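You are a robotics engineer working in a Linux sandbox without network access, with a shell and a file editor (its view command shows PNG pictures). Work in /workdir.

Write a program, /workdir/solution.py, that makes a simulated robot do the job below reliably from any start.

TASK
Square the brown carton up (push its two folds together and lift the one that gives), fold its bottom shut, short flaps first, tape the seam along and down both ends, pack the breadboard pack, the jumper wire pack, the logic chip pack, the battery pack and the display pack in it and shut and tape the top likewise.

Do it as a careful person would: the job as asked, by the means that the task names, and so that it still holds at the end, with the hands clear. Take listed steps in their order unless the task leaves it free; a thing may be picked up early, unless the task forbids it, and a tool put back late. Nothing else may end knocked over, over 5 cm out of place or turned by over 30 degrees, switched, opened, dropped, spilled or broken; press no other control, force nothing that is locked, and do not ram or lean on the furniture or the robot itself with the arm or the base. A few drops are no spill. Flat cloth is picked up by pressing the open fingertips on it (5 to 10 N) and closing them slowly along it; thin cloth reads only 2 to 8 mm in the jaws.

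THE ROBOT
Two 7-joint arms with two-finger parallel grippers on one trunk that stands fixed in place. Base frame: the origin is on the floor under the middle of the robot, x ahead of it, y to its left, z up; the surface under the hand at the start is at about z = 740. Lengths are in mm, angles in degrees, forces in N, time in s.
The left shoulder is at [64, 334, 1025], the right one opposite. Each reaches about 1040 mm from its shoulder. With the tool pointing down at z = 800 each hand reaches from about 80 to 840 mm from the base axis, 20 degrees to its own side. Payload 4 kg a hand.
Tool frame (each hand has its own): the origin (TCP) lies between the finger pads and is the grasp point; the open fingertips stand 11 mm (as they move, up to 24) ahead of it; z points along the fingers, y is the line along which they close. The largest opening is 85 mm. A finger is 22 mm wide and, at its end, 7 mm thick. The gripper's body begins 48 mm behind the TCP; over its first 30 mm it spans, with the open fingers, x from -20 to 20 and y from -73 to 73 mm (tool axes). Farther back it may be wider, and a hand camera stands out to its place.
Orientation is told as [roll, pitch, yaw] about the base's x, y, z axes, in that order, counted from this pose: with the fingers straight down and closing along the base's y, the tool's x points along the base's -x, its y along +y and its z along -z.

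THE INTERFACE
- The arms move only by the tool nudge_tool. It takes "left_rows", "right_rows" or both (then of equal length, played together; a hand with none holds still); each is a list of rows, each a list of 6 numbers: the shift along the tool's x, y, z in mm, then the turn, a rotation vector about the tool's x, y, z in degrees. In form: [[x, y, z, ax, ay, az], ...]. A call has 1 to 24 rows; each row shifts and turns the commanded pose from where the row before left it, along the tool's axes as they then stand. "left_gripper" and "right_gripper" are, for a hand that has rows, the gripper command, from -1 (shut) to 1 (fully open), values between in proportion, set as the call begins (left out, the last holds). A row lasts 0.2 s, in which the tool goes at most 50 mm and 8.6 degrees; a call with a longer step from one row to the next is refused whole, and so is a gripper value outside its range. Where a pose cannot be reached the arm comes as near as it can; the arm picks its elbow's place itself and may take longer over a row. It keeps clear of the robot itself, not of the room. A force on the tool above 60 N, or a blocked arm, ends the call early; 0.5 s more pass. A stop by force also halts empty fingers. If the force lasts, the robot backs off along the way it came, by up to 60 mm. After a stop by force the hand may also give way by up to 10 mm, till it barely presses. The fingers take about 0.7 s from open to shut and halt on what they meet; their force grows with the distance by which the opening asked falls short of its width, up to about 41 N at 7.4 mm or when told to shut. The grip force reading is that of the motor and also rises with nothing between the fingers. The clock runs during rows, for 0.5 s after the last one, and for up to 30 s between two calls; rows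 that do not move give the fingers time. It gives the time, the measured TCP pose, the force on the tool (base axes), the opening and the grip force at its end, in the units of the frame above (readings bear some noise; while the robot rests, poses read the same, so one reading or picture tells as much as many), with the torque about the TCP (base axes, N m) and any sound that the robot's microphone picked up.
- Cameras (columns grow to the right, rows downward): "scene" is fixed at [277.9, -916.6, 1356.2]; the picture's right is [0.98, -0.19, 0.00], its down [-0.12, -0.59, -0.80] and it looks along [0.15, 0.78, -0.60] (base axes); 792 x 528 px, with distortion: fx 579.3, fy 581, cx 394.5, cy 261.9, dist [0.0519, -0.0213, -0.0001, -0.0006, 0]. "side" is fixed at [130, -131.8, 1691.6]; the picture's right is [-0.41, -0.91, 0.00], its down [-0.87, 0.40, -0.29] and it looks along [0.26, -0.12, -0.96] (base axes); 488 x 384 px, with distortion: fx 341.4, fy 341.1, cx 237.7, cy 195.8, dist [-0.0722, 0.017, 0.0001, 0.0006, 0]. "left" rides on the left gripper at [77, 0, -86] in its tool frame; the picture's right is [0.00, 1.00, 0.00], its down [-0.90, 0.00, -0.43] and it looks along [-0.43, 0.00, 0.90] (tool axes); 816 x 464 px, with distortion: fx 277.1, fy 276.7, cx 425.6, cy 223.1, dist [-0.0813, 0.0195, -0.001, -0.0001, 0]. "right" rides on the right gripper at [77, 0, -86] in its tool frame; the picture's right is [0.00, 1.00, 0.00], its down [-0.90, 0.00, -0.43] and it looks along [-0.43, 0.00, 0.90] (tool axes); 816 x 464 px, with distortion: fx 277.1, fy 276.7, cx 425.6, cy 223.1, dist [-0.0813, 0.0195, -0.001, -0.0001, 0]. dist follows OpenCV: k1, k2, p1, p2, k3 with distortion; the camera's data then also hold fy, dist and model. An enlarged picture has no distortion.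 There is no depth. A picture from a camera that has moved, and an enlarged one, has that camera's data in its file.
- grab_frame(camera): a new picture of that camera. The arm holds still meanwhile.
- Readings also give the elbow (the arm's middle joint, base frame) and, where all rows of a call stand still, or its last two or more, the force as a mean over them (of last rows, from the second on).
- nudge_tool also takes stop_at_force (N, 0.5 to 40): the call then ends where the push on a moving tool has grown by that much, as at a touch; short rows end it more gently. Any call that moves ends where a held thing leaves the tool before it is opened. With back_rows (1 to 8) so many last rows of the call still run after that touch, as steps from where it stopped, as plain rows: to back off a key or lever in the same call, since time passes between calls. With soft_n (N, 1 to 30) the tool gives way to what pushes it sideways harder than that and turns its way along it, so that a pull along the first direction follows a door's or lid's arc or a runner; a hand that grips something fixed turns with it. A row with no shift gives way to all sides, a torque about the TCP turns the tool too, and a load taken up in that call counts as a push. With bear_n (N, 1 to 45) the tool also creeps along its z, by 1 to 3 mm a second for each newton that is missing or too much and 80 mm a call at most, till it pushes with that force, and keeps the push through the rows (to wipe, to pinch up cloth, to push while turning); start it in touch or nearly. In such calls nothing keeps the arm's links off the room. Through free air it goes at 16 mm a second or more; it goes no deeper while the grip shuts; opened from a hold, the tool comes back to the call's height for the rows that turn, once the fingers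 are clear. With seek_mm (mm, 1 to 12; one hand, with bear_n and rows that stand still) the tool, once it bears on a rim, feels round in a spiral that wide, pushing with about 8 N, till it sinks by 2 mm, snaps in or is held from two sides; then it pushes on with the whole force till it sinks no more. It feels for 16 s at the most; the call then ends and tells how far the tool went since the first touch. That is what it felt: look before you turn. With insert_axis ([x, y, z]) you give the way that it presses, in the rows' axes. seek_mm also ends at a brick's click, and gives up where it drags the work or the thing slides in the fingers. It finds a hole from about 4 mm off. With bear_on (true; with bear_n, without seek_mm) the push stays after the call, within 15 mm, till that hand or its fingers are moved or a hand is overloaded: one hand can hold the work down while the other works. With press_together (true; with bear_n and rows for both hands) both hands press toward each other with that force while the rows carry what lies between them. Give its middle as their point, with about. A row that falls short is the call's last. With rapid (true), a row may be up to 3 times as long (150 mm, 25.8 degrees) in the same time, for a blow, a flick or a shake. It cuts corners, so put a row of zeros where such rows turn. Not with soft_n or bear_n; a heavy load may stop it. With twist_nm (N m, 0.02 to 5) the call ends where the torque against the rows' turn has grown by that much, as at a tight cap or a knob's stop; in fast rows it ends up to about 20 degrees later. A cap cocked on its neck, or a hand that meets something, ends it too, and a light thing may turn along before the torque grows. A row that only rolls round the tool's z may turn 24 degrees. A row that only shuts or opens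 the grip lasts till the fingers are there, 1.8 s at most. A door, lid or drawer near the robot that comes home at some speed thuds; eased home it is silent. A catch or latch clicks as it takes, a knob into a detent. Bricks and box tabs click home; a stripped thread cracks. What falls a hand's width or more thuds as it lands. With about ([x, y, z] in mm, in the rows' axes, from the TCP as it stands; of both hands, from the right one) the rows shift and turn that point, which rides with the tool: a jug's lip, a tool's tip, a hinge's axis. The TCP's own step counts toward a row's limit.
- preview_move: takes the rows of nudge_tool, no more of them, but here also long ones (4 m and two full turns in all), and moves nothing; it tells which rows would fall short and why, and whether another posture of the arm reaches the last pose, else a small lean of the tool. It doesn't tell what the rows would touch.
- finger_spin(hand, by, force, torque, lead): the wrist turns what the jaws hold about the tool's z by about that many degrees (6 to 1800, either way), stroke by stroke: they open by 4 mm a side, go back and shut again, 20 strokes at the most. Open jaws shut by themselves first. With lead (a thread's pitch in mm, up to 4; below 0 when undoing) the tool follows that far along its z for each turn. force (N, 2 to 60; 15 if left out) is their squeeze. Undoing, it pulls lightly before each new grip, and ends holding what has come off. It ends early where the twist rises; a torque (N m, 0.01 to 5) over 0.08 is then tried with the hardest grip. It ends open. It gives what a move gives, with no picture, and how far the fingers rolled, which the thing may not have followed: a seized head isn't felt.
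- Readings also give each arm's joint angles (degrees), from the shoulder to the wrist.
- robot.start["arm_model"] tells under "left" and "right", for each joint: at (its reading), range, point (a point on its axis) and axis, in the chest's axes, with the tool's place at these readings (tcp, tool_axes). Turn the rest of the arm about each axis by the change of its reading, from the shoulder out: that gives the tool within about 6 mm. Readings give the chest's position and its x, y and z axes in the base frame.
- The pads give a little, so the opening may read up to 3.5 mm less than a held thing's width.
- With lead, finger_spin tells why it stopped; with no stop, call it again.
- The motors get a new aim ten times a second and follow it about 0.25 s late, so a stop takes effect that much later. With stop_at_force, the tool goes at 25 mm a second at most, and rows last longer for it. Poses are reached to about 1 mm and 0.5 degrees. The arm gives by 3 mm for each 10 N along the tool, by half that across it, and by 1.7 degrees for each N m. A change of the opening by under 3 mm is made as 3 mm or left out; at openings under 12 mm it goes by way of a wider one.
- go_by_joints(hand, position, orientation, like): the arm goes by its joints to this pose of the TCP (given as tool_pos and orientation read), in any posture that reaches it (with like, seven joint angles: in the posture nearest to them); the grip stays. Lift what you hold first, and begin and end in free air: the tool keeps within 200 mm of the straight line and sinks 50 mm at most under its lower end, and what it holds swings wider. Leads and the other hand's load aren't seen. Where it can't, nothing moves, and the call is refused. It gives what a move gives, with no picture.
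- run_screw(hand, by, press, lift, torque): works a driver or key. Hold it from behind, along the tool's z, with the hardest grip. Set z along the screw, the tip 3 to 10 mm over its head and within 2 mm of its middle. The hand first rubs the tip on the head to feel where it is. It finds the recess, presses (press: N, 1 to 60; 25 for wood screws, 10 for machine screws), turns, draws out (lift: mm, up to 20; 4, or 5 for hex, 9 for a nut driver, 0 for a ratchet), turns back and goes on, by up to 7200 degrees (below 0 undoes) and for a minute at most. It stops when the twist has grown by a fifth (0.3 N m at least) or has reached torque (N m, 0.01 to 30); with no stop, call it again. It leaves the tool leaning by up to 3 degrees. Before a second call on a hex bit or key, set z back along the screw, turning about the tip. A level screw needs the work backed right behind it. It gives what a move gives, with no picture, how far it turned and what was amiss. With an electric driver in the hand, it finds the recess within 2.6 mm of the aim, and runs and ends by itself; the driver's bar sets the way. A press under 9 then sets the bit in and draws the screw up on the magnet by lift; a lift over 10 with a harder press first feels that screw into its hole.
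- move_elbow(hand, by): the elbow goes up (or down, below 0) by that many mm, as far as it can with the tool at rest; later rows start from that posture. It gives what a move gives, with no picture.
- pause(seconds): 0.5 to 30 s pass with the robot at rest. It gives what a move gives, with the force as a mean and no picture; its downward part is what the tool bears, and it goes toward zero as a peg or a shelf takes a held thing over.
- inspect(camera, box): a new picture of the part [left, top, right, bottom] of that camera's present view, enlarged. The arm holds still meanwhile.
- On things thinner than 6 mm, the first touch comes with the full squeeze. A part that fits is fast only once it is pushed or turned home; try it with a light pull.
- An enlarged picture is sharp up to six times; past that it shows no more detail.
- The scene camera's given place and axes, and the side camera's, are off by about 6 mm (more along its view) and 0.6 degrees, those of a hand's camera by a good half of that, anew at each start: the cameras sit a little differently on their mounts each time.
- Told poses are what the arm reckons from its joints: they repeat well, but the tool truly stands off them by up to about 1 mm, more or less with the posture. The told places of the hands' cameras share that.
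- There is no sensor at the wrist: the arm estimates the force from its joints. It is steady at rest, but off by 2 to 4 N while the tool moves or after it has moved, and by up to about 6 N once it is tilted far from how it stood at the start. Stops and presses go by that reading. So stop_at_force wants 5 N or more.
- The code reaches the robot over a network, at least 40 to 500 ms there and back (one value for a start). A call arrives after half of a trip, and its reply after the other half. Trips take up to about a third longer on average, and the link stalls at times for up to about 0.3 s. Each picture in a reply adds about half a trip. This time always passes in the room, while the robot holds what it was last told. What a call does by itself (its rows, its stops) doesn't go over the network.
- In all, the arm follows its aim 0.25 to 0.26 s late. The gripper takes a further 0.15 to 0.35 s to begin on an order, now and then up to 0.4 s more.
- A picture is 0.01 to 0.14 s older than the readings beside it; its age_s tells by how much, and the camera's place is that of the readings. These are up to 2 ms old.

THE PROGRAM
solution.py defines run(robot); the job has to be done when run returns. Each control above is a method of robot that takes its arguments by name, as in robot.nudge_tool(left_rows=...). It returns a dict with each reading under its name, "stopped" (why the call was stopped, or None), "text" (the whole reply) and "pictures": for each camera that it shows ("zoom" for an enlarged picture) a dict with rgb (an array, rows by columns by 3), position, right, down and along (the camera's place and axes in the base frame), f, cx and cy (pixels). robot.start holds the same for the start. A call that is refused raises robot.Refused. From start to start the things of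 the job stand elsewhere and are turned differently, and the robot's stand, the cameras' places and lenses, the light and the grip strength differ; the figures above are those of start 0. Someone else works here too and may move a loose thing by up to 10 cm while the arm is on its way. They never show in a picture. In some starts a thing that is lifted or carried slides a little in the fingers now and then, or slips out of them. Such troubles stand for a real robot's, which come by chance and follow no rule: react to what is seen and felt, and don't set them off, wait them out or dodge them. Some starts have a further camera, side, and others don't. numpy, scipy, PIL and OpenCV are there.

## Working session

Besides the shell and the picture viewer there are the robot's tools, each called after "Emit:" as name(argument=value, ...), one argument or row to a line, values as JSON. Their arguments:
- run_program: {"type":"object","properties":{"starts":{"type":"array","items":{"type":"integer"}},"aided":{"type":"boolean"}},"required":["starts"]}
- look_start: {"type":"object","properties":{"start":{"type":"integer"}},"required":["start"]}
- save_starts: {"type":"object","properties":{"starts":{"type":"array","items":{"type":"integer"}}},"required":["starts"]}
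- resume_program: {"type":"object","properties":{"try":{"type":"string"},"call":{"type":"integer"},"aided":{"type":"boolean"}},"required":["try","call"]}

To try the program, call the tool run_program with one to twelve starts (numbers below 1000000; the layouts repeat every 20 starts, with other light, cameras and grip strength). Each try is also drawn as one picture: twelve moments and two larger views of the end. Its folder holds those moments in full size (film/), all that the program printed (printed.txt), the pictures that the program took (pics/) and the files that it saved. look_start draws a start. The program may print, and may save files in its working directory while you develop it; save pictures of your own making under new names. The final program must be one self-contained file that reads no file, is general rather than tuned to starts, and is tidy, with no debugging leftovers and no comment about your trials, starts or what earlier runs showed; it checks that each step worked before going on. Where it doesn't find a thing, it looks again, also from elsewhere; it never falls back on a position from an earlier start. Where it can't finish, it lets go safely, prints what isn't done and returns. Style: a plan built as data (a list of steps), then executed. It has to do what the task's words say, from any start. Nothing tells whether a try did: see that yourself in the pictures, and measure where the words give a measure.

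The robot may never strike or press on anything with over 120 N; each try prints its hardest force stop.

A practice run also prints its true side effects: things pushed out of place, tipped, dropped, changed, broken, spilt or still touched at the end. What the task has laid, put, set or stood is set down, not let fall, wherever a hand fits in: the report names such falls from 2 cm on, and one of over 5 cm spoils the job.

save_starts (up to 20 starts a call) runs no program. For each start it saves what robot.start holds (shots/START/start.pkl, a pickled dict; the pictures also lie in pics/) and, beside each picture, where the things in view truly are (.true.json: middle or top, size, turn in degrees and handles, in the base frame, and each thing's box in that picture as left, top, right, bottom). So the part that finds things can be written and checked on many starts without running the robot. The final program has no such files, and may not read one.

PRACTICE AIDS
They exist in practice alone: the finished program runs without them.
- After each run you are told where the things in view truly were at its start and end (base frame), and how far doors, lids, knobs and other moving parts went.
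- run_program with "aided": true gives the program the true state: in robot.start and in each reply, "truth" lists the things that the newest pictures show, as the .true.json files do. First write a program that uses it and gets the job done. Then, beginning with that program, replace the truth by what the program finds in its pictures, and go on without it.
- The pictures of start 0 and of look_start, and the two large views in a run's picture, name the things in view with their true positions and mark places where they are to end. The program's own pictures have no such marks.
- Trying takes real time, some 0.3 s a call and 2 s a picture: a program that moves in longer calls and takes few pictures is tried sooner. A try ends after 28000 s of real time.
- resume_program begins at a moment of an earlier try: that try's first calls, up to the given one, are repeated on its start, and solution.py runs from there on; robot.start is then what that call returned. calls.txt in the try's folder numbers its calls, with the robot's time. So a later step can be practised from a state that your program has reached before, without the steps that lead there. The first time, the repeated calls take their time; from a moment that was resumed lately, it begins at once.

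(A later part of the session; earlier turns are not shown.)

```bash
cd /workdir && cat src/d_job.py
```

```text
# ---------------------------------------------------------------- the job

ACROSS = -12.0          # the carton's yaw with a short flap by each hand
WATCH = -70.0           # the way that the left camera faces while it looks at the carton
ELSEWHERE = np.array([(0, 0), (-60, 60), (50, -50)])     # shifts of a camera that has not found a thing
FREE = TABLE + 260      # above this the hands are clear of everything
TRIES = 4               # for each step
ELBOW_OUT = [-10, 55, -60, 112, 35, -5, 50]     # a posture from which the left arm turns the carton up without a wrist flip
SQUARING = np.array([   # the walls' angle, the push, the hands' leans, the right tips' depth and their press
    (2, 18, 0, 0, 6, 0), (4, 20, 0, 0, 6, 0), (7, 16, 0, 0, 6, 0), (12, 10, 0, 0, 6, 0), (20, 5, 0, 0, 6, 0),
    (30, 3, 0, 0, 6, 0), (45, 2, 8, 4, 9, 0), (60, 2, 15, 10, 12, 0), (75, 2, 22, 15, 15, 0), (90, 2, 28, 24, 17, 0),
    (100, 1, 30, 42, 18, 5), (110, 1, 30, 45, 19, 7), (120, 1, 30, 45, 20, 8)], float)


def taping_yaw(place):
    """The carton's yaw at which the right arm reaches its far end and the gun's handle passes the shoulder."""
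    return -56 - 0.15 * (place[0] - 420) + 0.17 * (place[1] + 240)


def camera_over(place, height, facing=0., lean=15.):
    """The pose that has a hand's camera this high over a place of the table; at a lean of 25 it looks straight down."""
    axes = attitude(facing, lean, facing + 180)
    return T(np.r_[place[:2], TABLE + height] - axes @ CAMERA_AT, axes)


def stretch(hand, pose):
    """How far the wrist is from the shoulder."""
    return norm(at(pose, [0, 0, -WRIST]) - SHOULDER[hand])


def within_reach(hand, pose):
    """A pose in free air, shifted level so that the arm is neither stretched nor has its wrist over the shoulder."""
    way = at(pose, [0, 0, -WRIST]) - SHOULDER[hand]
    far = norm(way[:2])
    return T(way * [1, 1, 0] * (np.clip(far, 370, np.sqrt(700 ** 2 - way[2] ** 2)) / far - 1)) @ pose


def straightened(flat, share=1.):
    """The frame of the flat carton, turned about its middle toward a yaw at which both arms can square it."""
    yaw = heading(flat[:3, 0])
    return flat @ T([0, -75, 0], Rz(share * (np.clip(yaw, -8, 22) - yaw))) @ T([0, 75, 0])


def handle_lean(gun):
    """The lean with which the right hand can take a gun that lies like this, without the elbow folding up."""
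    return next((lean for lean in range(GUN_LEAN, 0, -4) if stretch('right', gun @ gun_grip(lean + 5)) > 258), 0)


def over_gun(gun):
    return raised(gun @ gun_grip(15), 170)


def between(a, b, share):
    """A pose on the way from a to b, which differ by a shift and a turn about the upright."""
    turn = heading((b[:3, :3] @ a[:3, :3].T)[:, 0])
    return T(a[:3, 3] + share * (b[:3, 3] - a[:3, 3]), Rz(share * turn) @ a[:3, :3])


class Job:
    def __init__(self, robot):
        self.arms = Arms(robot)
        self.eyes = Eyes(self.arms)
        self.front = self.side = None       # the table's front and right edges
        self.place = None                   # where the carton is worked on
        self.carton = self.tray = self.gun = None
        self.rivals = []                    # other models of the carton, until it has been measured again
        self.gun_home = self.gun_rest = None    # where the gun belongs, and where it lies between uses
        self.grip = None                    # the right hand's pose in the frame of the gun that it holds
        self.packs = {}                     # where each was last seen
        self.taken_from = None              # the left hand's pose when it took the pack that it holds
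        self.packed = []

    # ------------------------------------------------------------ looking

    def survey(self):
        """Find the table's edges, the tray, the flat carton and the gun, and choose the work place."""
        arms, eyes = self.arms, self.eyes
        for shift in ELSEWHERE:
            arms.fly('right', camera_over(shift + [520, -560], 420))
            arms.fly('left', camera_over(shift + [480, -130], 420))
            self.front, self.side, self.tray, self.carton, self.gun = found = eyes.survey()
            if all(thing is not None for thing in found):
                break
        else:
            raise Trouble('the table, the tray, the carton and the gun were not all found')
        self.place = np.array([np.clip(self.front + 140, 385, 480), min(-235, box(self.tray, TRAY)[..., 1].min() - 135)])

    def look_at_carton(self):
        """Measure the carton, by its model or by a rival if that fits better, and return its top."""
        arms, eyes = self.arms, self.eyes
        if eyes.just_looked():
            return self.carton.top()
        for shift in np.r_[ELSEWHERE[:1], ELSEWHERE]:
            carton = self.carton
            middle, height = carton.frame[:2, 3] + shift, carton.highest() - TABLE + 250
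            if carton.skew < -80:
                hand = 'right'
                arms.go(left=camera_over(middle + [0, 300], 300), lw=OPEN)
                arms.go(right=camera_over(middle, 280), rw=OPEN)
            else:
                hand, ahead, lying = 'left', Rz(WATCH)[:2, 0], carton.frame[2, 0] > 0.9
                if not arms.holding['right']:
                    arms.go(right=camera_over(middle + 300 * ahead, height - 20, WATCH, -10))
                arms.go(left=camera_over(middle - (160 if lying else 25) * ahead, height, WATCH, 40 if lying else 25),
                        lw=OPEN)
            found = eyes.carton(hand, [carton, *self.rivals])
            if found is not None:
                self.carton, self.rivals = found, []
                if norm(found.frame[:2, 3] - carton.frame[:2, 3]) < 45:
                    return found.top()
        raise Trouble('the carton was not found')

    def expect(self, carton, *others):
        """Measure the carton, which should have become like this model but may have stayed as it was."""
        self.carton, self.rivals = carton, [self.carton, *others]
        self.look_at_carton()
        return self.carton

    def check_unmoved(self):
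        if self.eyes.carton_has_moved(self.carton):
            raise Trouble('the carton has been moved')

    def look_at_gun(self):
        """Find the gun from where the right hand is, else from elsewhere."""
        gun = self.eyes.gun(self.gun)
        for shift in ELSEWHERE:
            if gun is None:
                self.arms.go(right=camera_over(self.gun[:2, 3] + shift, 340))
                gun = self.eyes.gun(self.gun)
        if gun is None:
            raise Trouble('the tape gun was not found')
        self.gun = gun

    def look_at_pack(self, name):
        """Find a pack from where the left hand is, else from over the tray."""
        pack = self.eyes.pack(name, self.packs[name][:3, 3], 110, self.tray) if name in self.packs else None
        for shift in ELSEWHERE:
            if pack is None:
                self.arms.go(left=camera_over(self.tray[:2, 3] + shift, 370, lean=20), lw=OPEN)
                pack = self.eyes.pack(name, self.tray[:3, 3], 280, self.tray)
        if pack is None:
            raise Trouble('the %s was not found' % name)
        self.packs[name] = pack

    # ------------------------------------------------------------ getting clear

    def retreat(self):
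        """Draw both hands back and up into free air. A held pack goes back to where it lay; the gun is kept."""
        arms = self.arms
        arms.bearing.clear()
        for hand in HANDS:
            arms.take_stock(hand)
        with suppress(Trouble):
            arms.move(**{h[0] + 'w': max(arms.opening(h) + 6, 30) for h in HANDS if not arms.holding[h]}, wait=3)
        low = [h for h in HANDS if arms.aimed[h][2, 3] < FREE]
        for rise in (False, True):
            goals = {h: raised(arms.aimed[h], FREE - arms.aimed[h][2, 3]) if rise else arms.aimed[h] @ T([0, 0, -25])
                     for h in low}
            with suppress(Trouble):
                if goals:
                    arms.move(**goals, step=25)
        with suppress(Trouble):
            if arms.holding['left']:
                self.set_pack_down(self.taken_from, self.high_over(self.taken_from))

    def let_go(self):
        """Put the gun back where it belongs, and leave the hands clear."""
        with suppress(Trouble):
            self.put_gun_back()
        self.retreat()

    # ------------------------------------------------------------ squaring

    def make_room(self):
        """Lay the gun further right if it is in the way, and slide the flat carton clear of the tray."""
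        left_side = [(v, 136 if abs(v) <= 30 else 106, 0) for v in range(-120, 121, 10)]
        right_side = [(v, -297 if abs(v) <= 70 else -258, 0) for v in range(-120, 121, 10)]

        def swept(flat, side):
            return np.array([at(straightened(flat, share), side) for share in (0, 0.5, 1)])

        for attempt in range(4):
            self.look_at_carton()
            flat = goal = self.carton.ground()
            tight = distance_to(self.tray, TRAY, swept(flat, left_side)) < 3
            while tight and distance_to(self.tray, TRAY, swept(goal, left_side)) < 12:
                goal = T([0, -2, 0]) @ goal
            in_the_way = (distance_to(self.gun, GUN_SIZE, swept(goal, right_side)) < 3 or handle_lean(self.gun) < GUN_LEAN
                          or distance_to(self.gun, GUN_SIZE, np.r_[self.place, TABLE]) < 220)
            if in_the_way and self.gun_rest is None:
                self.move_gun(T([min(self.gun[0, 3], self.front + 200), min(self.gun[1, 3], self.side + 75), self.gun[2, 3]]))
            elif tight:
                self.slide_flat(flat, goal)
            else:
                return
        raise Trouble('the flat carton did not slide clear of the tray')

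    def slide_flat(self, flat, goal):
        arms = self.arms
        press = tips_at([0, -75, 4 * CARD - 5], attitude(0), OPEN)
        arms.move(right=raised(flat @ press, 35), rw=OPEN)
        self.check_unmoved()
        arms.move(right=flat @ press, step=8)
        dev.note('pressed')  #dev
        arms.move(right=T([0, -4, 0]) @ goal @ press, step=6)
        dev.note('slid')  #dev
        arms.move(right=raised(goal @ press, 60), step=25)
        self.carton = lying_carton(goal, FLAT)

    def square_carton(self):
        """Push the folds together, lift the right one, and bend the walls well past square so that they stay."""
        arms = self.arms
        if self.carton.skew < -80:
            self.make_room()
        self.look_at_carton()
        found, start = self.carton.ground(), max(2., 89 + self.carton.skew)
        flat = straightened(found) if start < 30 else found
        slide = np.clip(flat[1, 3] + 260, 75, 140) if start < 30 else 0

        def shift(angle):
            return slide * max((cos(angle) - cos(start)) / 0.8, -1)

        def stage(angle, push):
            numbers = [np.interp(angle, SQUARING[:, 0], column) for column in SQUARING.T[1:]]
            return [numbers[0] if push is None else push] + numbers[1:]

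        def stop(angle, push=None, frame=flat):
            push, lean = stage(angle, push)[:2]
            corner = [0, 106 - push + shift(angle) + 3 * sin(angle), 1.5 + 2 * FINGER * sin(lean)]
            return frame @ T(corner, Rx(-lean)) @ tips_at([0, FINGER, 0], attitude(90), 44)

        def lift(angle, push=None, frame=flat):
            push, _, lean, low, press = stage(angle, push)
            fold = [0, -105 + shift(angle) - (151 - press) * cos(angle) + push - 1.5 * sin(angle),
                    8 + (150 - press) * sin(angle - 2 * cos(min(angle, 90))) - 3 * sin(angle)]
            return frame @ T(fold, Rx(-lean)) @ tips_at([0, -FINGER, -low], attitude(-90), 44)

        def both(stages, **options):
            if stages:
                arms.move(left=[stop(*each) for each in stages], right=[lift(*each) for each in stages], **options)

        left, right = stop(start, -7, found), lift(start, -8, found)
        arms.go(left=raised(left, 150), right=raised(right, 150), lw=44, rw=44)
        arms.move(left=raised(left, 25), right=raised(right, 25), step=35)
        self.check_unmoved()
        if arms.move(left=left, right=right, step=6, stop_at_force=12):
            raise Trouble('the fingers did not get down beside the folds')
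        dev.note('down')  #dev
        if start < 30:
            both([(start, 5, straightened(found, share)) for share in (0, 0.25, 0.5, 0.75, 1)], step=6)
        dev.note('straight')  #dev
        both([(start,)] + [(angle,) for angle in SQUARING[:, 0] if start < angle <= 30], step=5)
        dev.note('a30')  #dev
        both([(angle,) for angle in SQUARING[:, 0] if max(start, 30) < angle <= 100], step=12, turn=6)
        dev.note('a100')  #dev
        arms.keep_pressing('right')
        out = arms.aimed['left'] @ T([15, 0, -15])
        arms.move(left=[out, T(flat[:3, :3] @ [0, 60, 50]) @ out, T(flat[:3, :3] @ [0, 190, 130]) @ out], step=25)
        arms.move(right=[lift(110), lift(120), lift(130)], step=8)
        arms.move(right=raised(lift(138), -14), step=4, stop_at_force=8)
        dev.note('a135')  #dev
        arms.pause(7)
        arms.move(right=[raised(lift(angle, 0), 2) for angle in (125, 115, 105, 95)]
                  + [lift(90, -15), raised(lift(90, -30), 60)], step=15)
        dev.note('released')  #dev
        flat = flat @ T([0, shift(90), 0])
        if self.expect(*(lying_carton(flat, skew) for skew in (0, -30, -60))).skew < -8:
            raise Trouble('the carton has not stayed square')

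    # ------------------------------------------------------------ turning the carton

    def stand_carton(self, upright, *how):
        """Turn the carton a quarter over, so that its flaps are on top (upright) or at the side."""
        for attempt in range(2):
            self.look_at_carton()
            if (self.carton.frame[2, 2] > 0.9) == upright:
                return
            if attempt == 0:
                self.tumble(*how)
        raise Trouble('the carton has not turned over')

    def tumble(self, walls, yaw, inward=0., aside=0.):
        """Clamp two opposite walls between the hands, turn the carton and set it on the work place.

        walls: 0 for the long ones, 1 for the ends; inward: how far from the middle toward the open end
        the hands take hold; aside: how far to the right of the work place.
        """
        arms, carton = self.arms, self.carton
        axis = carton.frame[:3, walls] * np.sign(carton.frame[1, walls])
        start, start_yaw = carton.frame[:3, 3], heading(axis) - 90
        turned = Rz(-start_yaw) @ carton.frame[:3, :3]

        def carrier(share, clear=0.):
            axes = Rz(start_yaw + share * (yaw - start_yaw)) @ Ry(90 * share)
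            place = start[:2] + share * (self.place - [0, aside] - start[:2])
            return T(np.r_[place, carton.rest_height(axes @ turned) + clear], axes)

        def clamp(hand, gap):
            out = np.array([0, SIDE[hand], 0])
< truncated lines 300-376 >
...nd, 10), step=12)
        dev.note('bent')  #dev
        arms.pause(12)
        both(np.linspace(bend, 60, 5), step=20)
        both([55], 10, 80)
        if self.expect(self.carton.folded(0, 0, 0.6 * bend)).flaps[2] < 30:
            raise Trouble('the short flaps have not stayed in')

    def fold_long_flaps(self):
        """The right hand keeps the short flaps level while the left folds its flap; then the right folds its own."""
        arms = self.arms
        self.look_at_carton()
        if min(self.carton.flaps[:2]) >= 35:
            return
        self.turn_carton()
        top = self.carton.top()

        def bridge(height):
            return top @ tips_at([50, 0, SHORT_HINGE - LID + CARD + height], attitude(0), OPEN)

        def on_edge(fold, gap=0.):
            lean = np.interp(fold, [0, 50], [24, 40])
            edge = np.array([-WIDTH + FLAP * sin(fold) - CARD * cos(fold), 20, FLAP * cos(fold) + CARD * (sin(fold) - 1)])
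            slope = min(lean, 90 - fold)
            heel = edge - 14 * np.array([cos(slope), 0, sin(slope)]) + [0, 0, gap]
            axes = attitude(0, lean, 180)
            return top @ tips_at(heel + FINGER * axes[:, 0], axes, 60)

        def outside(fold, gap=0.):
            normal = np.array([cos(fold), 0, sin(fold)])
            point = np.array([WIDTH - 55 * sin(fold), 10, 55 * cos(fold) - CARD]) + normal * (CARD + gap)
            return top @ touching(point, normal, attitude(0, 28, 0), 60)

        start = self.carton.flaps[0]
        arms.move(left=on_edge(start, 50), right=bridge(130), lw=60, rw=OPEN)
        self.check_unmoved()
        arms.move(left=on_edge(start, 8), right=bridge(35), step=30)
        arms.move(right=bridge(-2), step=12)
        dev.note('bridge')  #dev
        arms.move(left=[on_edge(max(start, fold), gap) for fold, gap in ((0, -5), (10, -6), (20, -6))], step=6)
        dev.note('n20')  #dev
        arms.move(left=[on_edge(max(start, 35), -5), on_edge(50, -4)], step=8)
        dev.note('n50')  #dev
        arms.keep_pressing('left')
        arms.move(right=[bridge(60), bridge(110)], step=30)
        arms.move(left=[on_edge(65, -4), on_edge(80, -4), on_edge(90, -11)], right=raised(outside(0, 20), 50), rw=60, step=12)
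        arms.keep_pressing('left')
        dev.note('n90')  #dev
        arms.move(right=[outside(0, 20), outside(0, 5)], step=25)
        arms.move(right=[outside(fold) for fold in (0, 10, 20, 35)] + [outside(50, -1), outside(68, -3)], step=8)
        dev.note('f68')  #dev
        arms.keep_pressing('right')
        arms.move(left=[on_edge(90), on_edge(75), on_edge(60), on_edge(45), on_edge(40, 30)], step=15)
        arms.move(right=[outside(80, -4), outside(90, -6)], step=8)
        dev.note('f90')  #dev
        arms.pause(5)
        arms.move(right=[outside(75), outside(60), outside(45), raised(outside(40), 40)], step=15)
        if min(self.expect(*(self.carton.folded(*long, 88) for long in ((48, 48), (48, 8), (8, 48)))).flaps[:2]) < 35:
            raise Trouble('the long flaps have not stayed in')

    # ------------------------------------------------------------ packing

    def pack(self, name):
        """Take a pack across its width and set it on its stack in the carton."""
        arms, pack = self.arms, PACKS[name]
        width, height = pack.size[1:]
        lean, facing, along = ((0, -90, 35), (15, 90, -53))[pack.stack]
        if not self.packed or self.eyes.carton_has_moved(self.carton):
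            self.turn_carton(ACROSS)
        self.take_pack(name, tips_at([0, 0, 7 - height / 2], attitude(0, lean, 0), width))
        floor = CARD - SHORT_HINGE + sum(PACKS[other].size[2] for other in self.packed if PACKS[other].stack == pack.stack)
        stack = self.carton.frame @ T([0, along, floor + height / 2])
        goal = self.carton.frame @ tips_at([0, along, floor + 7], attitude(facing, lean, facing), width)
        arms.move(left=[within_reach('left', pose) for pose in arms.level_way('left', self.high_over(goal))] + [self.hover(goal)])
        self.check_unmoved()
        held = self.eyes.pack_in_hand(name, inv(self.taken_from) @ self.packs[name])
        slid = stack[:3, 3] - (goal @ held)[:3, 3]
        dev.note('over', f1(slid))  #dev
        goal = T(np.clip(slid, -8, 20 * UP + 8)) @ goal
        self.set_pack_down(goal, self.hover(goal))
        if self.eyes.pack(name, stack[:3, 3], 40) is None:
            print('The %s was set down in the carton, but is not seen to lie level there.' % name)
        self.packed.append(name)

    def hover(self, pose, clear=35):
        """The pose, raised to just above the carton's flaps."""
        return raised(pose, self.carton.highest() + clear - pose[2, 3])

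    def high_over(self, pose):
        return within_reach('left', self.hover(pose, 58))

    def take_pack(self, name, grip):
        arms, width = self.arms, PACKS[name].size[1]

        def awkward(pose):
            roll = abs(wrap(heading(pose[:3, 0]) - arms.outward('left', pose)))
            room = min(distance_to(self.carton.frame, (2 * WIDTH, 2 * LENGTH), at(pose, HAND)),
                       self.front + 430 - at(pose, HAND)[:, 0].max())
            return (roll / 20 + max(roll - 165, 0) * 9 + max(25 - room, 0) + max(stretch('left', pose) - 640, 0)
                    - 25 * arms.is_near('left', raised(pose, 55)))

        def best_hold():
            return min((self.packs[name] @ T(rotation=Rz(turn)) @ grip for turn in (0, 180)), key=awkward)

        if name not in self.packs:
            self.look_at_pack(name)
        arms.go(left=self.high_over(best_hold()), lw=width + 14)
        self.look_at_pack(name)
        hold = best_hold()
        for attempt in range(3):
            if not arms.is_near('left', hold, 300, 30):
                arms.move(left=self.high_over(hold))
            arms.move(left=raised(hold, 55))
            self.look_at_pack(name)
            hold = best_hold()
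            if arms.is_near('left', raised(hold, 55)):
                break
        else:
            raise Trouble('the %s was not found at rest' % name)
        arms.move(left=raised(hold, 28), step=20)
        if arms.move(left=hold, step=6, stop_at_force=9) and arms.pose('left')[2, 3] > hold[2, 3] + 4:
            raise Trouble('the fingers did not get down beside the %s' % name)
        arms.move(lw=0, wait=4)
        dev.note('grip ' + name)  #dev
        if abs(arms.opening('left') - width + 1) > 5:
            raise Trouble('the fingers did not close on the %s' % name)
        arms.holding['left'], self.taken_from = width, hold
        arms.move(left=raised(hold, 40), step=12)
        arms.move(left=self.high_over(hold), step=35)

    def set_pack_down(self, goal, above):
        arms, width = self.arms, self.arms.holding['left']
        arms.move(left=arms.level_way('left', above) + [raised(goal, 40), raised(goal, 16)], step=25)
        arms.move(left=raised(goal, -8), step=3, stop_at_force=6)
        dev.note('set', f1(arms.pose('left')[:3, 3] - goal[:3, 3]))  #dev
        arms.holding['left'] = 0
        arms.move(lw=width + 8, wait=3)
        arms.move(left=[raised(goal, 40), above], step=35)

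    # ------------------------------------------------------------ the tape gun

    def take_gun(self, lean=GUN_LEAN, lift=200):
        arms, grip = self.arms, gun_grip(lean)
        if arms.holding['right']:
            return
        arms.go(right=over_gun(self.gun), rw=50)
        self.look_at_gun()
        for attempt in range(3):
            arms.go(right=raised(self.gun @ grip, 60))
            closer = self.eyes.gun(self.gun)
            self.gun = self.gun if closer is None else closer
            if arms.is_near('right', raised(self.gun @ grip, 60)):
                break
        if self.gun_home is None:
            self.gun_home = self.gun
        arms.move(right=raised(self.gun @ grip, 35), step=20)
        if arms.move(right=self.gun @ grip, step=6, stop_at_force=12):
            raise Trouble('the fingers did not get down beside the handle')
        arms.move(rw=0, wait=5)
        if not 17 < arms.opening('right') < 27:
            raise Trouble('the fingers did not close on the handle')
        arms.holding['right'], self.grip = 22, grip
        arms.move(right=raised(self.gun @ grip, 30), step=12)
        arms.move(right=raised(self.gun @ grip, lift), step=30)
        dev.note('gun')  #dev

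    def lay_gun(self, where):
        arms = self.arms
        arms.move(right=raised(where @ self.grip, max(40, arms.aimed['right'][2, 3] - where[2, 3])))
        arms.move(right=raised(where @ self.grip, 40), step=35)
        grip = where @ self.eyes.grip(self.grip)
        arms.move(right=raised(grip, 15), step=20)
        arms.move(right=raised(grip, -8), step=4, stop_at_force=7)
        dev.note('down', f1(arms.pose('right')[:3, 3] - grip[:3, 3]))  #dev
        arms.holding['right'], self.gun = 0, where
        arms.move(rw=50, wait=4)
        arms.move(right=[raised(arms.aimed['right'], 60), over_gun(where)], step=35)
        self.look_at_gun()

    def gun_lies_at(self, where):
        off = step_between(where, self.gun)
        return not self.arms.holding['right'] and norm(off[:3]) < 20 and norm(off[3:]) < 12

    def move_gun(self, where):
        self.take_gun(min(handle_lean(self.gun), handle_lean(where)), 40)
        self.lay_gun(where)
        self.gun_rest = where

    def put_gun_down(self):
        rest = self.gun_home if self.gun_rest is None else self.gun_rest
        if self.arms.holding['right']:
            self.lay_gun(rest)
        else:
            self.look_at_gun()
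        self.see_gun_to(rest)

    def put_gun_back(self):
        if self.arms.holding['right']:
            self.put_gun_down()
        elif self.gun_home is not None:
            self.look_at_gun()
        self.see_gun_to(self.gun_home)

    def see_gun_to(self, where):
        if where is not None and not self.gun_lies_at(where):
            self.move_gun(where)
            if not self.gun_lies_at(where):
                raise Trouble('the tape gun does not lie in its place')

    def tape_seam(self):
        """Roll the tape up the far end, along the seam and down the near end, while the left hand holds."""
        arms = self.arms
        if arms.holding['right'] and norm(lean_and_facing(self.grip)[0]) > GUN_LEAN + 6:
            self.put_gun_down()
        self.take_gun()
        arms.fly('right', T([40, 0, 0]) @ raised(self.gun @ self.grip, 200))
        self.grip = self.eyes.grip(self.grip)
        top = self.look_at_carton()

        def straddle(height):
            axes = attitude(36, 36, 216)
            return top @ tips_at(np.array([3, -45, height]) + FINGER * axes[:, 0], axes, OPEN)

        def anchor(height, x=-58):
            axes = attitude(0, 45, 180)
            return top @ tips_at(np.array([x, 0, height]) + FINGER * axes[:, 0], axes, OPEN)

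        def roll(*stages, **options):
            arms.move(right=[top @ gun_upright(*stage) @ self.grip for stage in stages], **options)

        def beside(u):
            return top @ T([150, 0, 60], Ry(-35)) @ gun_upright(u, 0, -25) @ self.grip

        def against_end(free, depth):
            """Where the roller, which was sent to u = free, has to be sent to press on the end wall there."""
            lag = at(inv(top) @ arms.pose('right') @ inv(self.grip), ROLLER_AT)[1] - free
            return np.sign(free) * (end - depth) - lag

        end = LENGTH + CARD + ROLLER
        arms.move(left=straddle(70))
        self.check_unmoved()
        arms.move(left=[straddle(45), straddle(-12)], step=12)
        arms.keep_pressing('left')
        dev.note('straddle')  #dev
        arms.move(right=beside(110))
        roll((end + 10, 30, -5), (end + 12, 5, -3))
        self.grip = self.eyes.grip(self.grip)
        roll((end + 8, -TAB, 1), step=25)
        dev.note('free')  #dev
        far = against_end(end + 8, 11)
        roll((far, -TAB, 1), step=5, wait=1)
        dev.note('wall')  #dev
        roll((far, -8, 1), step=8)
        dev.note('up')  #dev
        roll((end - 8, 4, 1), (end - 11, 10, 0), (end - 20, 9.5, 0), (end - 30, 7, 0), step=4)
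        dev.note('corner')  #dev
        roll((37, 6, -5), step=10)
        dev.note('half')  #dev
        arms.keep_pressing('right')
        arms.move(left=straddle(40), step=20)
        arms.move(left=[T(top[:3, :3] @ [-80, -10, 0]) @ straddle(50), anchor(40, -75), anchor(10)], step=35)
        arms.move(left=anchor(-13), step=8)
        arms.keep_pressing('left')
        self.grip = self.eyes.grip(self.grip)
        dev.note('anchor')  #dev
        roll((-10, 6, -15), (-60, 5, -38), (-104, 5, -55), step=10, turn=4)
        dev.note('end')  #dev
        roll((10 - end, 7, -55), (2 - end, 5, -55), (-end - 10, 2, -55), (-end - 10, -9, -55), step=4)
        dev.note('out')  #dev
        near = against_end(-end - 10, 10)
        roll((near, -9, -55), step=4, wait=1)
        dev.note('over')  #dev
        roll((near, -TAB, -55), step=6)
        dev.note('down')  #dev
        roll((near - 6, -TAB, -42), (-1 - end, -TAB, -25), step=6, turn=3)
        dev.note('cut')  #dev
        roll((-end - 30, -TAB, -20), step=15)
        roll((-end - 35, 30, -25, 12), step=25)
        arms.move(left=[anchor(10), anchor(90, -110)], step=30)
        arms.move(right=beside(-end))
        dev.note('away')  #dev
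        arms.move(right=T([40, 0, 0]) @ raised(self.gun @ self.grip, 200))
        arms.go(right=arms.aimed['right'])
        if min(self.expect(self.carton.folded(90, 90, 90)).flaps[:2]) < 78:
            raise Trouble('the tape does not hold the flaps shut')
        self.check_tape()

    def check_tape(self):
        """Look for the tape on the seam and, from beyond each end, on that end."""
        top = self.carton.top()
        for side in (0, -1, 1):
            if side:
                self.arms.move(left=camera_over(at(top, [0, 190 * side, 0]), top[2, 3] - TABLE + 190, WATCH, 25))
            if not self.eyes.tape(top, side):
                raise Trouble('the tape is missing on the %s' % ('seam', 'far end', 'near end')[side])


def plan():
    """The steps of the job: what each does, the method that does it and that method's arguments."""
    def shut(end, bend):
        return [('fold the short %s flaps' % end, Job.fold_short_flaps, bend),
                ('fold the long %s flaps' % end, Job.fold_long_flaps),
                ('tape the %s' % end, Job.tape_seam),
                ('put the tape gun down', Job.put_gun_back if end == 'top' else Job.put_gun_down)]

    return [('find the things', Job.survey),
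            ('square the carton up', Job.square_carton),
            ('stand it bottom up', Job.stand_carton, True, 1, -10),
            *shut('bottom', 125),
            ('turn the carton on its end', Job.stand_carton, False, 0, -7),
            ('turn the carton on its bottom', Job.stand_carton, True, 0, -2, 18, 35),
            *[('pack the %s' % name, Job.pack, name) for name in PACKS],
            *shut('top', 103)]
```

```bash
cd /workdir && sed -n 296,380p src/d_job.py
```

```text
            return T(np.r_[place, carton.rest_height(axes @ turned) + clear], axes)

        def clamp(hand, gap):
            out = np.array([0, SIDE[hand], 0])
            axes = Ry(-18 if hand == 'left' else -33) @ attitude(-90 * SIDE[hand], 55, 90 * SIDE[hand])
            return touching(out * ((WIDTH, LENGTH)[walls] + CARD + gap) - inward * turned[:, 2], out, axes, 40)

        def both(stages, **options):
            arms.move(**{h: [frame @ clamp(h, gap) for frame, gap in stages] for h in HANDS}, **options)

        after = carton.moved_to(carrier(1) @ T(rotation=turned))
        above = carton.highest() - start[2] + 20
        if walls == 1:
            arms.fly('left', carrier(0, above + 100) @ clamp('left', 35), ELBOW_OUT)
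        both([(carrier(0, above), 35), (carrier(0), 25)], lw=40, rw=40)
        self.check_unmoved()
        both([(carrier(0), 4), (carrier(0), -9)], step=12)
        dev.note('clamped')  #dev
        self.rivals = [after]
        both([(carrier(0, 20), -9)], step=15)
        both([(carrier(share, 20), -9) for share in np.linspace(0, 1, 10)[1:]], step=25, turn=6)
        dev.note('turned')  #dev
        self.carton, self.rivals = after, [carton]
        both([(carrier(1, 5), -9), (carrier(1), -9)], step=8)
        both([(carrier(1), 3), (carrier(1, 20), 22)], step=12)
        dev.note('set')  #dev
        both([(carrier(1, after.highest() - after.frame[2, 3] + 20), 35)])

    def turn_carton(self, wanted=None):
        """Slide the carton by one long flap to the work place, and turn it to the yaw wanted, or for taping."""
        arms, wanted = self.arms, wanted or taping_yaw(self.place)
        top, goal = self.look_at_carton(), T(np.r_[self.place, self.carton.top()[2, 3]], Rz(wanted))
        for attempt in range(3):
            if self.is_placed(wanted):
                return
            carton = self.carton
            pinch = T([WIDTH - 55 * sin(carton.flaps[1]), WIDTH * sin(carton.skew), 55 - CARD], attitude(90))
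            arms.move(left=T([0, 100, 0]) @ arms.aimed['left'], right=raised(top @ pinch, 70), rw=50)
            self.check_unmoved()
            if arms.move(right=top @ pinch, step=25):
                raise Trouble('the fingers did not get round the flap')
            arms.move(rw=0, wait=4)
            dev.note('pinched')  #dev
            way = [between(top, goal, share) @ raised(pinch, 2) for share in np.linspace(0, 1, 6)]
            arms.move(right=way + [goal @ pinch], step=15, turn=5)
            arms.move(rw=40, wait=3)
            arms.move(right=raised(goal @ pinch, 80))
            self.carton = carton._replace(frame=goal @ T([0, 0, -LID]))
            top = self.look_at_carton()
        if not self.is_placed(wanted):
            raise Trouble('the carton does not stay at the work place')

    def is_placed(self, yaw):
        frame = self.carton.frame
        return norm(frame[:2, 3] - self.place) < 15 and abs(wrap(heading(frame[:3, 0]) - yaw)) < 4

    # ------------------------------------------------------------ flaps

    def fold_short_flaps(self, bend):
        """Both hands push the short flaps in past level at once, and hold them till they have set."""
        arms = self.arms
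        self.look_at_carton()
        if self.carton.flaps[2] >= 45:
            return
        self.turn_carton(ACROSS)
        top = self.carton.top()

        def pose(hand, fold, gap=0.):
            side = SIDE[hand]
            out = np.array([0, side, 0.])
            normal = out * cos(fold) + UP * sin(fold)
            point = [0, side * LENGTH, SHORT_HINGE - LID] + 55 * (UP * cos(fold) - out * sin(fold)) + normal * (CARD + gap)
            return top @ touching(point, normal, attitude(90 * side, 12, 90 * side), 0)

        def both(folds, gap=0., lift=0., **options):
            arms.move(**{h: [raised(pose(h, f, gap), lift) for f in folds] for h in HANDS}, **options)

        both([0], 18, 70, lw=0, rw=0)
        self.check_unmoved()
        both([0], 18)
        both(np.linspace(0, bend, 10), step=12)
        dev.note('bent')  #dev
        arms.pause(12)
        both(np.linspace(bend, 60, 5), step=20)
        both([55], 10, 80)
```

```bash
cd /workdir && cat src/a_base.py src/b_model.py
```

```text
"""Square a flat carton, tape its bottom shut, pack five packs in it and tape its top shut.

Lengths are in mm, angles in degrees, forces in N. Poses are 4x4 matrices in the base frame.
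"""
import re
from collections import namedtuple
from contextlib import suppress

import cv2
import numpy as np
from scipy.optimize import least_squares
from scipy.spatial.transform import Rotation

TABLE = 740.0
HANDS = ('left', 'right')
SIDE = {'left': 1, 'right': -1}
SHOULDER = {'left': np.array([64., 334., 1025.]), 'right': np.array([64., -334., 1025.])}
UPPER_ARM, FOREARM = 421.0, 314.5
WRIST = 310.0       # from the grasp point back to the wrist
FINGER = 11.0       # half the width of a finger
OPEN = 85.0
CAMERA_AT = np.array([77., 0., -86.])
HAND = np.array([(x, side * y, z) for x, y, z in ((105, 20, -100), (85, 50, -150), (20, 75, -65), (-20, 75, -65), (-56, 20, -100))
                 for side in (-1, 1)])      # the outline of a hand with its camera


class Trouble(Exception):
    """A step did not go as it should."""


class OutOfReach(Trouble):
    """An arm fell short of a pose."""


class Dropped(Trouble):
    """A held thing has left the fingers."""


# ---------------------------------------------------------------- geometry

inv = np.linalg.inv
norm = np.linalg.norm
UP = np.array([0, 0, 1.])
DOWN = np.diag([-1., 1., -1.])


def cos(a):
    return np.cos(np.radians(a))


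def sin(a):
    return np.sin(np.radians(a))


def wrap(a, period=360):
    return (a + period / 2) % period - period / 2


def heading(v):
    return float(np.degrees(np.arctan2(v[1], v[0])))


def Rx(a):
    return np.array([[1, 0, 0], [0, cos(a), -sin(a)], [0, sin(a), cos(a)]])


def Ry(a):
    return np.array([[cos(a), 0, sin(a)], [0, 1, 0], [-sin(a), 0, cos(a)]])


def Rz(a):
    return np.array([[cos(a), -sin(a), 0], [sin(a), cos(a), 0], [0, 0, 1]])


def T(position=(0, 0, 0), rotation=None):
    pose = np.eye(4)
    pose[:3, 3] = position
    if rotation is not None:
        pose[:3, :3] = rotation
    return pose


def at(frame, points):
    """Points given in a frame, in that frame's parent."""
    return np.asarray(points, float) @ frame[:3, :3].T + frame[:3, 3]


def raised(pose, height):
    return T([0, 0, height]) @ pose


def step_between(a, b):
    """The shift and the turn from pose a to pose b, in a's axes."""
    d = inv(a) @ b
    return np.r_[d[:3, 3], Rotation.from_matrix(d[:3, :3]).as_rotvec(degrees=True)]


def swing(lean, toward):
    return Rz(toward) @ Ry(lean) @ Rz(-toward)


def attitude(facing, lean=0., toward=0.):
    """Tool axes with the camera on the side `facing` and the wrist leaning toward `toward`."""
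    return swing(lean, toward) @ Rz(facing + 180) @ DOWN


def lean_and_facing(pose):
    """The inverse of attitude(), with the lean as a vector."""
    up = -pose[:3, 2]
    lean, toward = np.degrees(np.arccos(np.clip(up[2], -1, 1))), heading(up)
    return lean * np.array([cos(toward), sin(toward)]), heading(swing(lean, toward).T @ pose[:3, 0])


def tip_ahead(opening):
    """How far the fingertips stand ahead of the grasp point."""
    return 11 + 57.15 * (np.sqrt(1 - (opening / 114.3 - 0.087) ** 2) - 0.754)


def tips_at(point, axes, opening):
    """The pose that has the middle of the fingertips at a point."""
    return T(np.asarray(point, float) - axes[:, 2] * tip_ahead(opening), axes)


def touching(point, normal, axes, opening):
    """The pose whose foremost fingertip edge lies at a point of a surface with this normal."""
    normal = np.asarray(normal, float)
    shift = sum(axes[:, i] * half * np.tanh(6 * axes[:, i] @ normal)
                for i, half in ((0, FINGER), (1, opening / 2 + 7)))
    return tips_at(np.asarray(point, float) + shift, axes, opening)


def plain_posture(hand, pose):
    """The joint angles that reach a pose with the elbow up and the wrist bent forward."""
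    reach = at(pose, [0, 0, -WRIST]) - SHOULDER[hand]
    bend = np.degrees(np.arccos(np.clip((reach @ reach - UPPER_ARM ** 2 - FOREARM ** 2) / (2 * UPPER_ARM * FOREARM), -1, 1)))
    pitch = heading([reach[2], norm(reach[:2])]) - heading([UPPER_ARM + FOREARM * cos(bend), FOREARM * sin(bend)])
    wrist = (Rz(heading(reach)) @ Ry(pitch + bend)).T @ pose[:3, :3] @ Rz(180)
    swivel, tilt, roll = Rotation.from_matrix(wrist).as_euler('ZYZ', degrees=True)
    side = SIDE[hand]
    return np.array([-side * heading(reach), pitch, 0, bend, side * swivel, tilt, side * roll])


# ---------------------------------------------------------------- the arms

class Arms:
    """Moves the hands through lists of poses and keeps the newest readings."""

    def __init__(self, robot):
        self.robot = robot
        self.now = robot.start
        self.aimed = {}                         # the commanded poses
        self.facing = {}                        # their facing, counted on past a full turn
        self.bearing = {}                       # poses with which a hand keeps pressing
        self.holding = {h: 0 for h in HANDS}    # the width of what a hand holds
        self.sounds = []
        for hand in HANDS:
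            self.take_stock(hand)

    def call(self, name, **args):
        try:
            reply = getattr(self.robot, name)(**args)
        except self.robot.Refused as refusal:
            raise Trouble('%s was refused: %s' % (name, refusal))
        if 'left_tool_pos' in reply:
            self.now = reply
        self.sounds += re.findall(r'heard: (.*)', reply['text'])
        dev.called(self, name, reply)  #dev
        return reply

    def pose(self, hand):
        turn = Rotation.from_euler('xyz', self.now[hand + '_orientation'], degrees=True)
        return T(self.now[hand + '_tool_pos'], turn.as_matrix() @ DOWN)

    def force(self, hand):
        return np.array(self.now[hand + '_wrist_force'], float)

    def opening(self, hand):
        return self.now[hand + '_opening']

    def give(self, hand):
        """How far the hand is pushed off its commanded place."""
        return self.pose(hand)[:3, 3] - self.aimed[hand][:3, 3]

    def is_near(self, hand, pose, shift=20, turn=5):
        step = step_between(self.aimed[hand], pose)
        return norm(step[:3]) < shift and norm(step[3:]) < turn

    def outward(self, hand, pose):
        return heading(pose[:3, 3] - SHOULDER[hand])

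    def take_stock(self, hand):
        """Read the pose, and from the last joint how far the wrist is wound."""
        self.aimed[hand] = pose = self.pose(hand)
        wound = self.outward(hand, pose) - SIDE[hand] * self.now[hand + '_joint angles'][6]
        self.facing[hand] = wound + wrap(lean_and_facing(pose)[1] - wound)

    def knots(self, hand, poses):
        """Position, lean and facing of each pose, rolling the way that the wrist can."""
        knots, last = [], self.facing[hand]
        for pose in poses:
            lean, facing = lean_and_facing(pose)
            middle = last if abs(wrap(facing - last)) < 30 else self.outward(hand, pose)
            last = middle + wrap(facing - middle)
            knots.append(np.r_[pose[:3, 3], lean, last])
        return knots

    @staticmethod
    def pose_of(knot):
        return T(knot[:3], attitude(knot[5], norm(knot[3:5]), heading(knot[3:5])))

    def level_way(self, hand, goal):
        """Poses on the way to a goal that differs from the hand's pose by a shift and a turn about the upright."""
        first, last = self.knots(hand, [self.aimed[hand], goal])
        count = int(abs(last[5] - first[5]) / 23) + 1
        return [T(knot[:3], Rz(knot[5] - last[5]) @ goal[:3, :3]) for knot in np.linspace(first, last, count + 1)[1:]]

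    def divide(self, goals, step, turn):
        """Cut the hands' ways into rows of equal number."""
        count = max(len(poses) for poses in goals.values())
        knots = {h: self.knots(h, [self.aimed[h]] + p + p[-1:] * (count - len(p))) for h, p in goals.items()}
        ways = {h: k[:1] for h, k in knots.items()}
        for i in range(count):
            rows = 1
            while True:
                parts = {h: np.linspace(k[i], k[i + 1], rows + 1) for h, k in knots.items()}
                need = max(max(norm(p[1, :3] - p[0, :3]) / step, abs(p[1, 5] - p[0, 5]) / 20,
                               max(norm(step_between(self.pose_of(a), self.pose_of(b))[3:])
                                   for a, b in zip(p, p[1:])) / turn) for p in parts.values())
                if need <= 1.001:
                    break
                rows = max(rows + 1, int(rows * need))
            for hand, part in parts.items():
                ways[hand] += list(part[1:])
        return ways

    def move(self, left=None, right=None, lw=None, rw=None, step=45., turn=8., wait=0, **options):
        """Go through poses with either hand or both; lw and rw are openings, set at the outset.

        Returns True if a touch that was asked for ended the move.
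        """
        goals, openings = {}, {'left': lw, 'right': rw}
        for hand, poses in (('left', left), ('right', right)):
            if poses is not None:
                self.bearing.pop(hand, None)
                goals[hand] = list(poses) if isinstance(poses, list) else [poses]
            elif hand in self.bearing or openings[hand] is not None:
                goals[hand] = [self.bearing.get(hand, self.aimed[hand])]
        ways = {h: way + way[-1:] * wait for h, way in self.divide(goals, step, turn).items()}
        grips = {h + '_gripper': float(np.clip(w / 42.5 - 1, -1, 1)) for h, w in openings.items() if w is not None}
        done, total = 0, len(next(iter(ways.values()))) - 1
        while done < total:
            end = min(total, done + 24)
            rows = {}
            for hand, way in ways.items():
                poses = [self.pose_of(knot) for knot in way[done:end + 1]]
                rows[hand + '_rows'] = [step_between(a, b).tolist() for a, b in zip(poses, poses[1:])]
                self.aimed[hand], self.facing[hand] = poses[-1], way[end][5]
            reply = self.call('nudge_tool', **rows, **grips, **options)
            short = 'out of reach' in reply['text']
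            if reply['stopped'] or short:
                for hand in HANDS if reply['stopped'] else ways:
                    self.take_stock(hand)
            self.check_holds()
            if short:
                raise OutOfReach('a pose was out of reach')
            if reply['stopped'] and 'left the tool' in reply['text']:
                row = min(total, done + int(re.search(r'stopped in row (\d+)', reply['text']).group(1)))
                rest = {h: [self.pose_of(k) for k in way[row:]] for h, way in ways.items() if h not in self.bearing}
                return self.move(**rest, lw=lw, rw=rw, step=max(step, 20.), turn=8.3, **options)
            if reply['stopped'] and 'as was asked' in reply['text']:
                return True
            if reply['stopped']:
                raise Trouble('the arm was stopped: %s' % reply['stopped'])
            done, grips = end, {}
        return False

    def move_one(self, hand, poses=None, opening=None, **options):
        return self.move(**{hand: poses, hand[0] + 'w': opening}, **options)

    def check_holds(self):
        for hand, width in self.holding.items():
            if width and self.opening(hand) < width / 2:
                self.holding[hand] = 0
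                raise Dropped('the %s hand lost what it held' % hand)

    def keep_pressing(self, hand):
        self.bearing[hand] = self.aimed[hand]

    def fly(self, hand, pose, like=None):
        """Go to a pose by the joints, into a posture like the one given, else into the plain one."""
        angles = Rotation.from_matrix(pose[:3, :3] @ DOWN).as_euler('xyz', degrees=True)
        self.call('go_by_joints', hand=hand, position=pose[:3, 3].tolist(), orientation=angles.tolist(),
                  like=like or plain_posture(hand, pose).tolist())
        self.take_stock(hand)

    def go(self, **goals):
        """Move through free air; an arm that has got twisted rises first and then goes by the joints."""
        for hand in HANDS:
            joints, goal = self.now[hand + '_joint angles'], goals.get(hand)
            twisted = abs(joints[0]) > 130 or joints[1] < 3 or abs(joints[2]) > 60 or abs(joints[4]) > 120 or joints[5] < 0
            if goal is not None and twisted:
                rise = goal[2, 3] - self.aimed[hand][2, 3]
                if rise > 20:
                    with suppress(OutOfReach):
                        self.move_one(hand, raised(self.aimed[hand], rise))
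                self.fly(hand, goal)
        self.move(**goals)

    def pause(self, seconds):
        self.call('pause', seconds=seconds)

    def picture(self, camera):
        return self.call('grab_frame', camera=camera)['pictures'][camera]


# ---------------------------------------------------------------- the things

LENGTH, WIDTH = 107.0, 76.5         # from the carton's middle to the middle of its end and long walls
CARD = 1.8                          # half the thickness of the card
FLAP = 75.0
FLAP_SHARES = 0.95, 0.94            # how much of its wall's width a long and a short flap have
LONG_HINGE, SHORT_HINGE = 46.0, 42.0
LID = LONG_HINGE + CARD             # from the carton's middle to the outside of its shut flaps
FLAT = -87.0                        # the skew of the flat carton
ROLLER = 12.0                       # radius of the tape gun's roller
ROLLER_AT = np.array([141.5, -51., 0.])
HANDLE_AT = np.array([-45., -19.3, 0.])
NOSE_AT = np.array([150., -51., -29.])
HUB, HUB_AT = 36.7, np.array([35.5, 8.7, 24.5])      # radius and middle of the red disc in the roll
GUN_SIZE = np.array([307., 125., 58.])      # as it lies on its side
GUN_LEAN = 32                       # how far back the hand leans when it takes the gun for taping
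TAB = 45.0                          # how far the tape runs down each end
TRAY = np.array([290., 180., 12.])
TRAY_FLOOR = TABLE + 4
LABEL, LABEL_AT = 24.2, 4.5         # the length of the white label on a pack, and how far it is off the middle

Pack = namedtuple('Pack', 'size hues stack')
PACKS = {'breadboard pack': Pack((86, 56, 18), (200, 236), 0),
         'jumper wire pack': Pack((76, 44, 28), (14, 34), 1),
         'logic chip pack': Pack((62, 42, 24), (95, 150), 1),
         'battery pack': Pack((66, 50, 26), (38, 64), 0),
         'display pack': Pack((52, 40, 22), (-15, 13), 0)}


def box(pose, size):
    """The corners of a box's six faces."""
    square = np.array([(-1, -1), (1, -1), (1, 1), (-1, 1)])
    faces = [np.roll(np.c_[np.full(4, side), square], axis, 1) for axis in range(3) for side in (-1, 1)]
    return at(pose, np.array(faces) * size / 2)


def distance_to(pose, size, points):
    """How far, on the table, the nearest of the points lies from a box."""
    beyond = abs(at(inv(pose), points)[..., :2]) - np.array(size[:2]) / 2
    return (norm(np.maximum(beyond, 0), axis=-1) + np.minimum(beyond.max(-1), 0)).min()


class Carton(namedtuple('Carton', 'frame skew flaps under', defaults=(0., np.zeros(4), np.zeros(4)))):
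    """The carton. Its frame has x across, y along the seam and z toward the end being worked on.

    skew: how far it is out of square; flaps: how far those of that end are folded in, the long ones
    (left, right) and then the short ones (near, far); under: those of the other end.
    """

    def top(self):
        """The frame of the upper flaps' outside, once they are shut."""
        return self.frame @ T([0, 0, LID])

    def ground(self):
        """The frame of the wall on which it lies, with y toward the left fold."""
        return T(np.r_[at(self.frame, [0, -75 * sin(self.skew), 0])[:2], TABLE], Rz(heading(self.frame[:3, 1]) - 90))

    def faces(self):
        """The corners of both faces of the four walls and the eight flaps, in the carton's frame."""
        across, along = np.array([cos(self.skew), sin(self.skew), 0]), np.array([0, 1., 0])
        middle = np.array([-WIDTH * across, WIDTH * across, -LENGTH * along, LENGTH * along])
        half = np.array([LENGTH * along] * 2 + [WIDTH * across] * 2)
        out = np.array([[-1, 0, 0], [1, 0, 0], [across[1], -across[0], 0], [-across[1], across[0], 0]])
        hinge = np.outer([LONG_HINGE] * 2 + [SHORT_HINGE] * 2, UP)
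        panels = [(middle - hinge, half, 2 * hinge, out)]
        for sign, folds in ((1, self.flaps[:, None]), (-1, self.under[:, None])):
            panels.append((middle + sign * hinge, half * np.repeat(FLAP_SHARES, 2)[:, None],
                           FLAP * (sign * UP * cos(folds) - out * sin(folds)), out * cos(folds) + sign * UP * sin(folds)))
        root, half, reach, normal = (np.concatenate(part) for part in zip(*panels))
        corners = np.stack([root - half, root + half, root + half + reach, root - half + reach], 1)
        return np.concatenate([corners + side * CARD * normal[:, None] for side in (-1, 1)])

    def corners(self):
        return at(self.frame, self.faces())

    def highest(self):
        return self.corners()[..., 2].max()

    def rest_height(self, axes):
        """The height of the middle when the carton, turned like this, touches the table."""
        return TABLE - (self.faces() @ axes[2]).min()

    def moved_to(self, frame):
        """The carton in another pose; turned upside down, its other end is the one being worked on."""
        if frame[2, 2] < -0.9:
            return Carton(frame @ T(rotation=Rx(180)), -self.skew, self.under, self.flaps)
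        return self._replace(frame=frame)

    def folded(self, left, right, short):
        return self._replace(flaps=np.array([left, right, short, short], float))

    def varied(self, numbers):
        """The carton shifted in x and y, turned, skewed and with its flaps folded further by these numbers."""
        skew = self.skew + numbers[3]
        rise = WIDTH * (cos(skew) - cos(self.skew)) * abs(self.frame[2, 0])
        frame = T(self.frame[:3, 3] + [numbers[0], numbers[1], rise], Rz(numbers[2]) @ self.frame[:3, :3])
        return Carton(frame, skew, self.flaps + numbers[4:], self.under)


def lying_carton(ground, skew):
    """The carton as it lies on a long wall, with its bottom toward the robot."""
    return Carton(ground @ T([0, 75 * sin(skew), CARD + WIDTH * cos(skew)], Ry(-90)), skew)


def gun_grip(lean):
    """The tool's pose in the gun's frame (x to the nose, z up as it lies) when it takes the handle."""
    return T(HANDLE_AT, attitude(0, lean, 180))


def grip_lean(grip):
    return norm(lean_and_facing(grip)[0])


def nodded(point, angle):
    """A turn of the lying gun, nose down, about one of its points."""
    return T(point, Ry(angle)) @ T(-point)


def gun_upright(u, z, lean, tilt=0.):
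    """The gun's pose in the frame of the carton's top, with its roller at (0, u, z), leaning along the seam and across."""
    return T([0, u, z], Ry(-tilt) @ Rx(-lean) @ Ry(90)) @ T(-ROLLER_AT)
```

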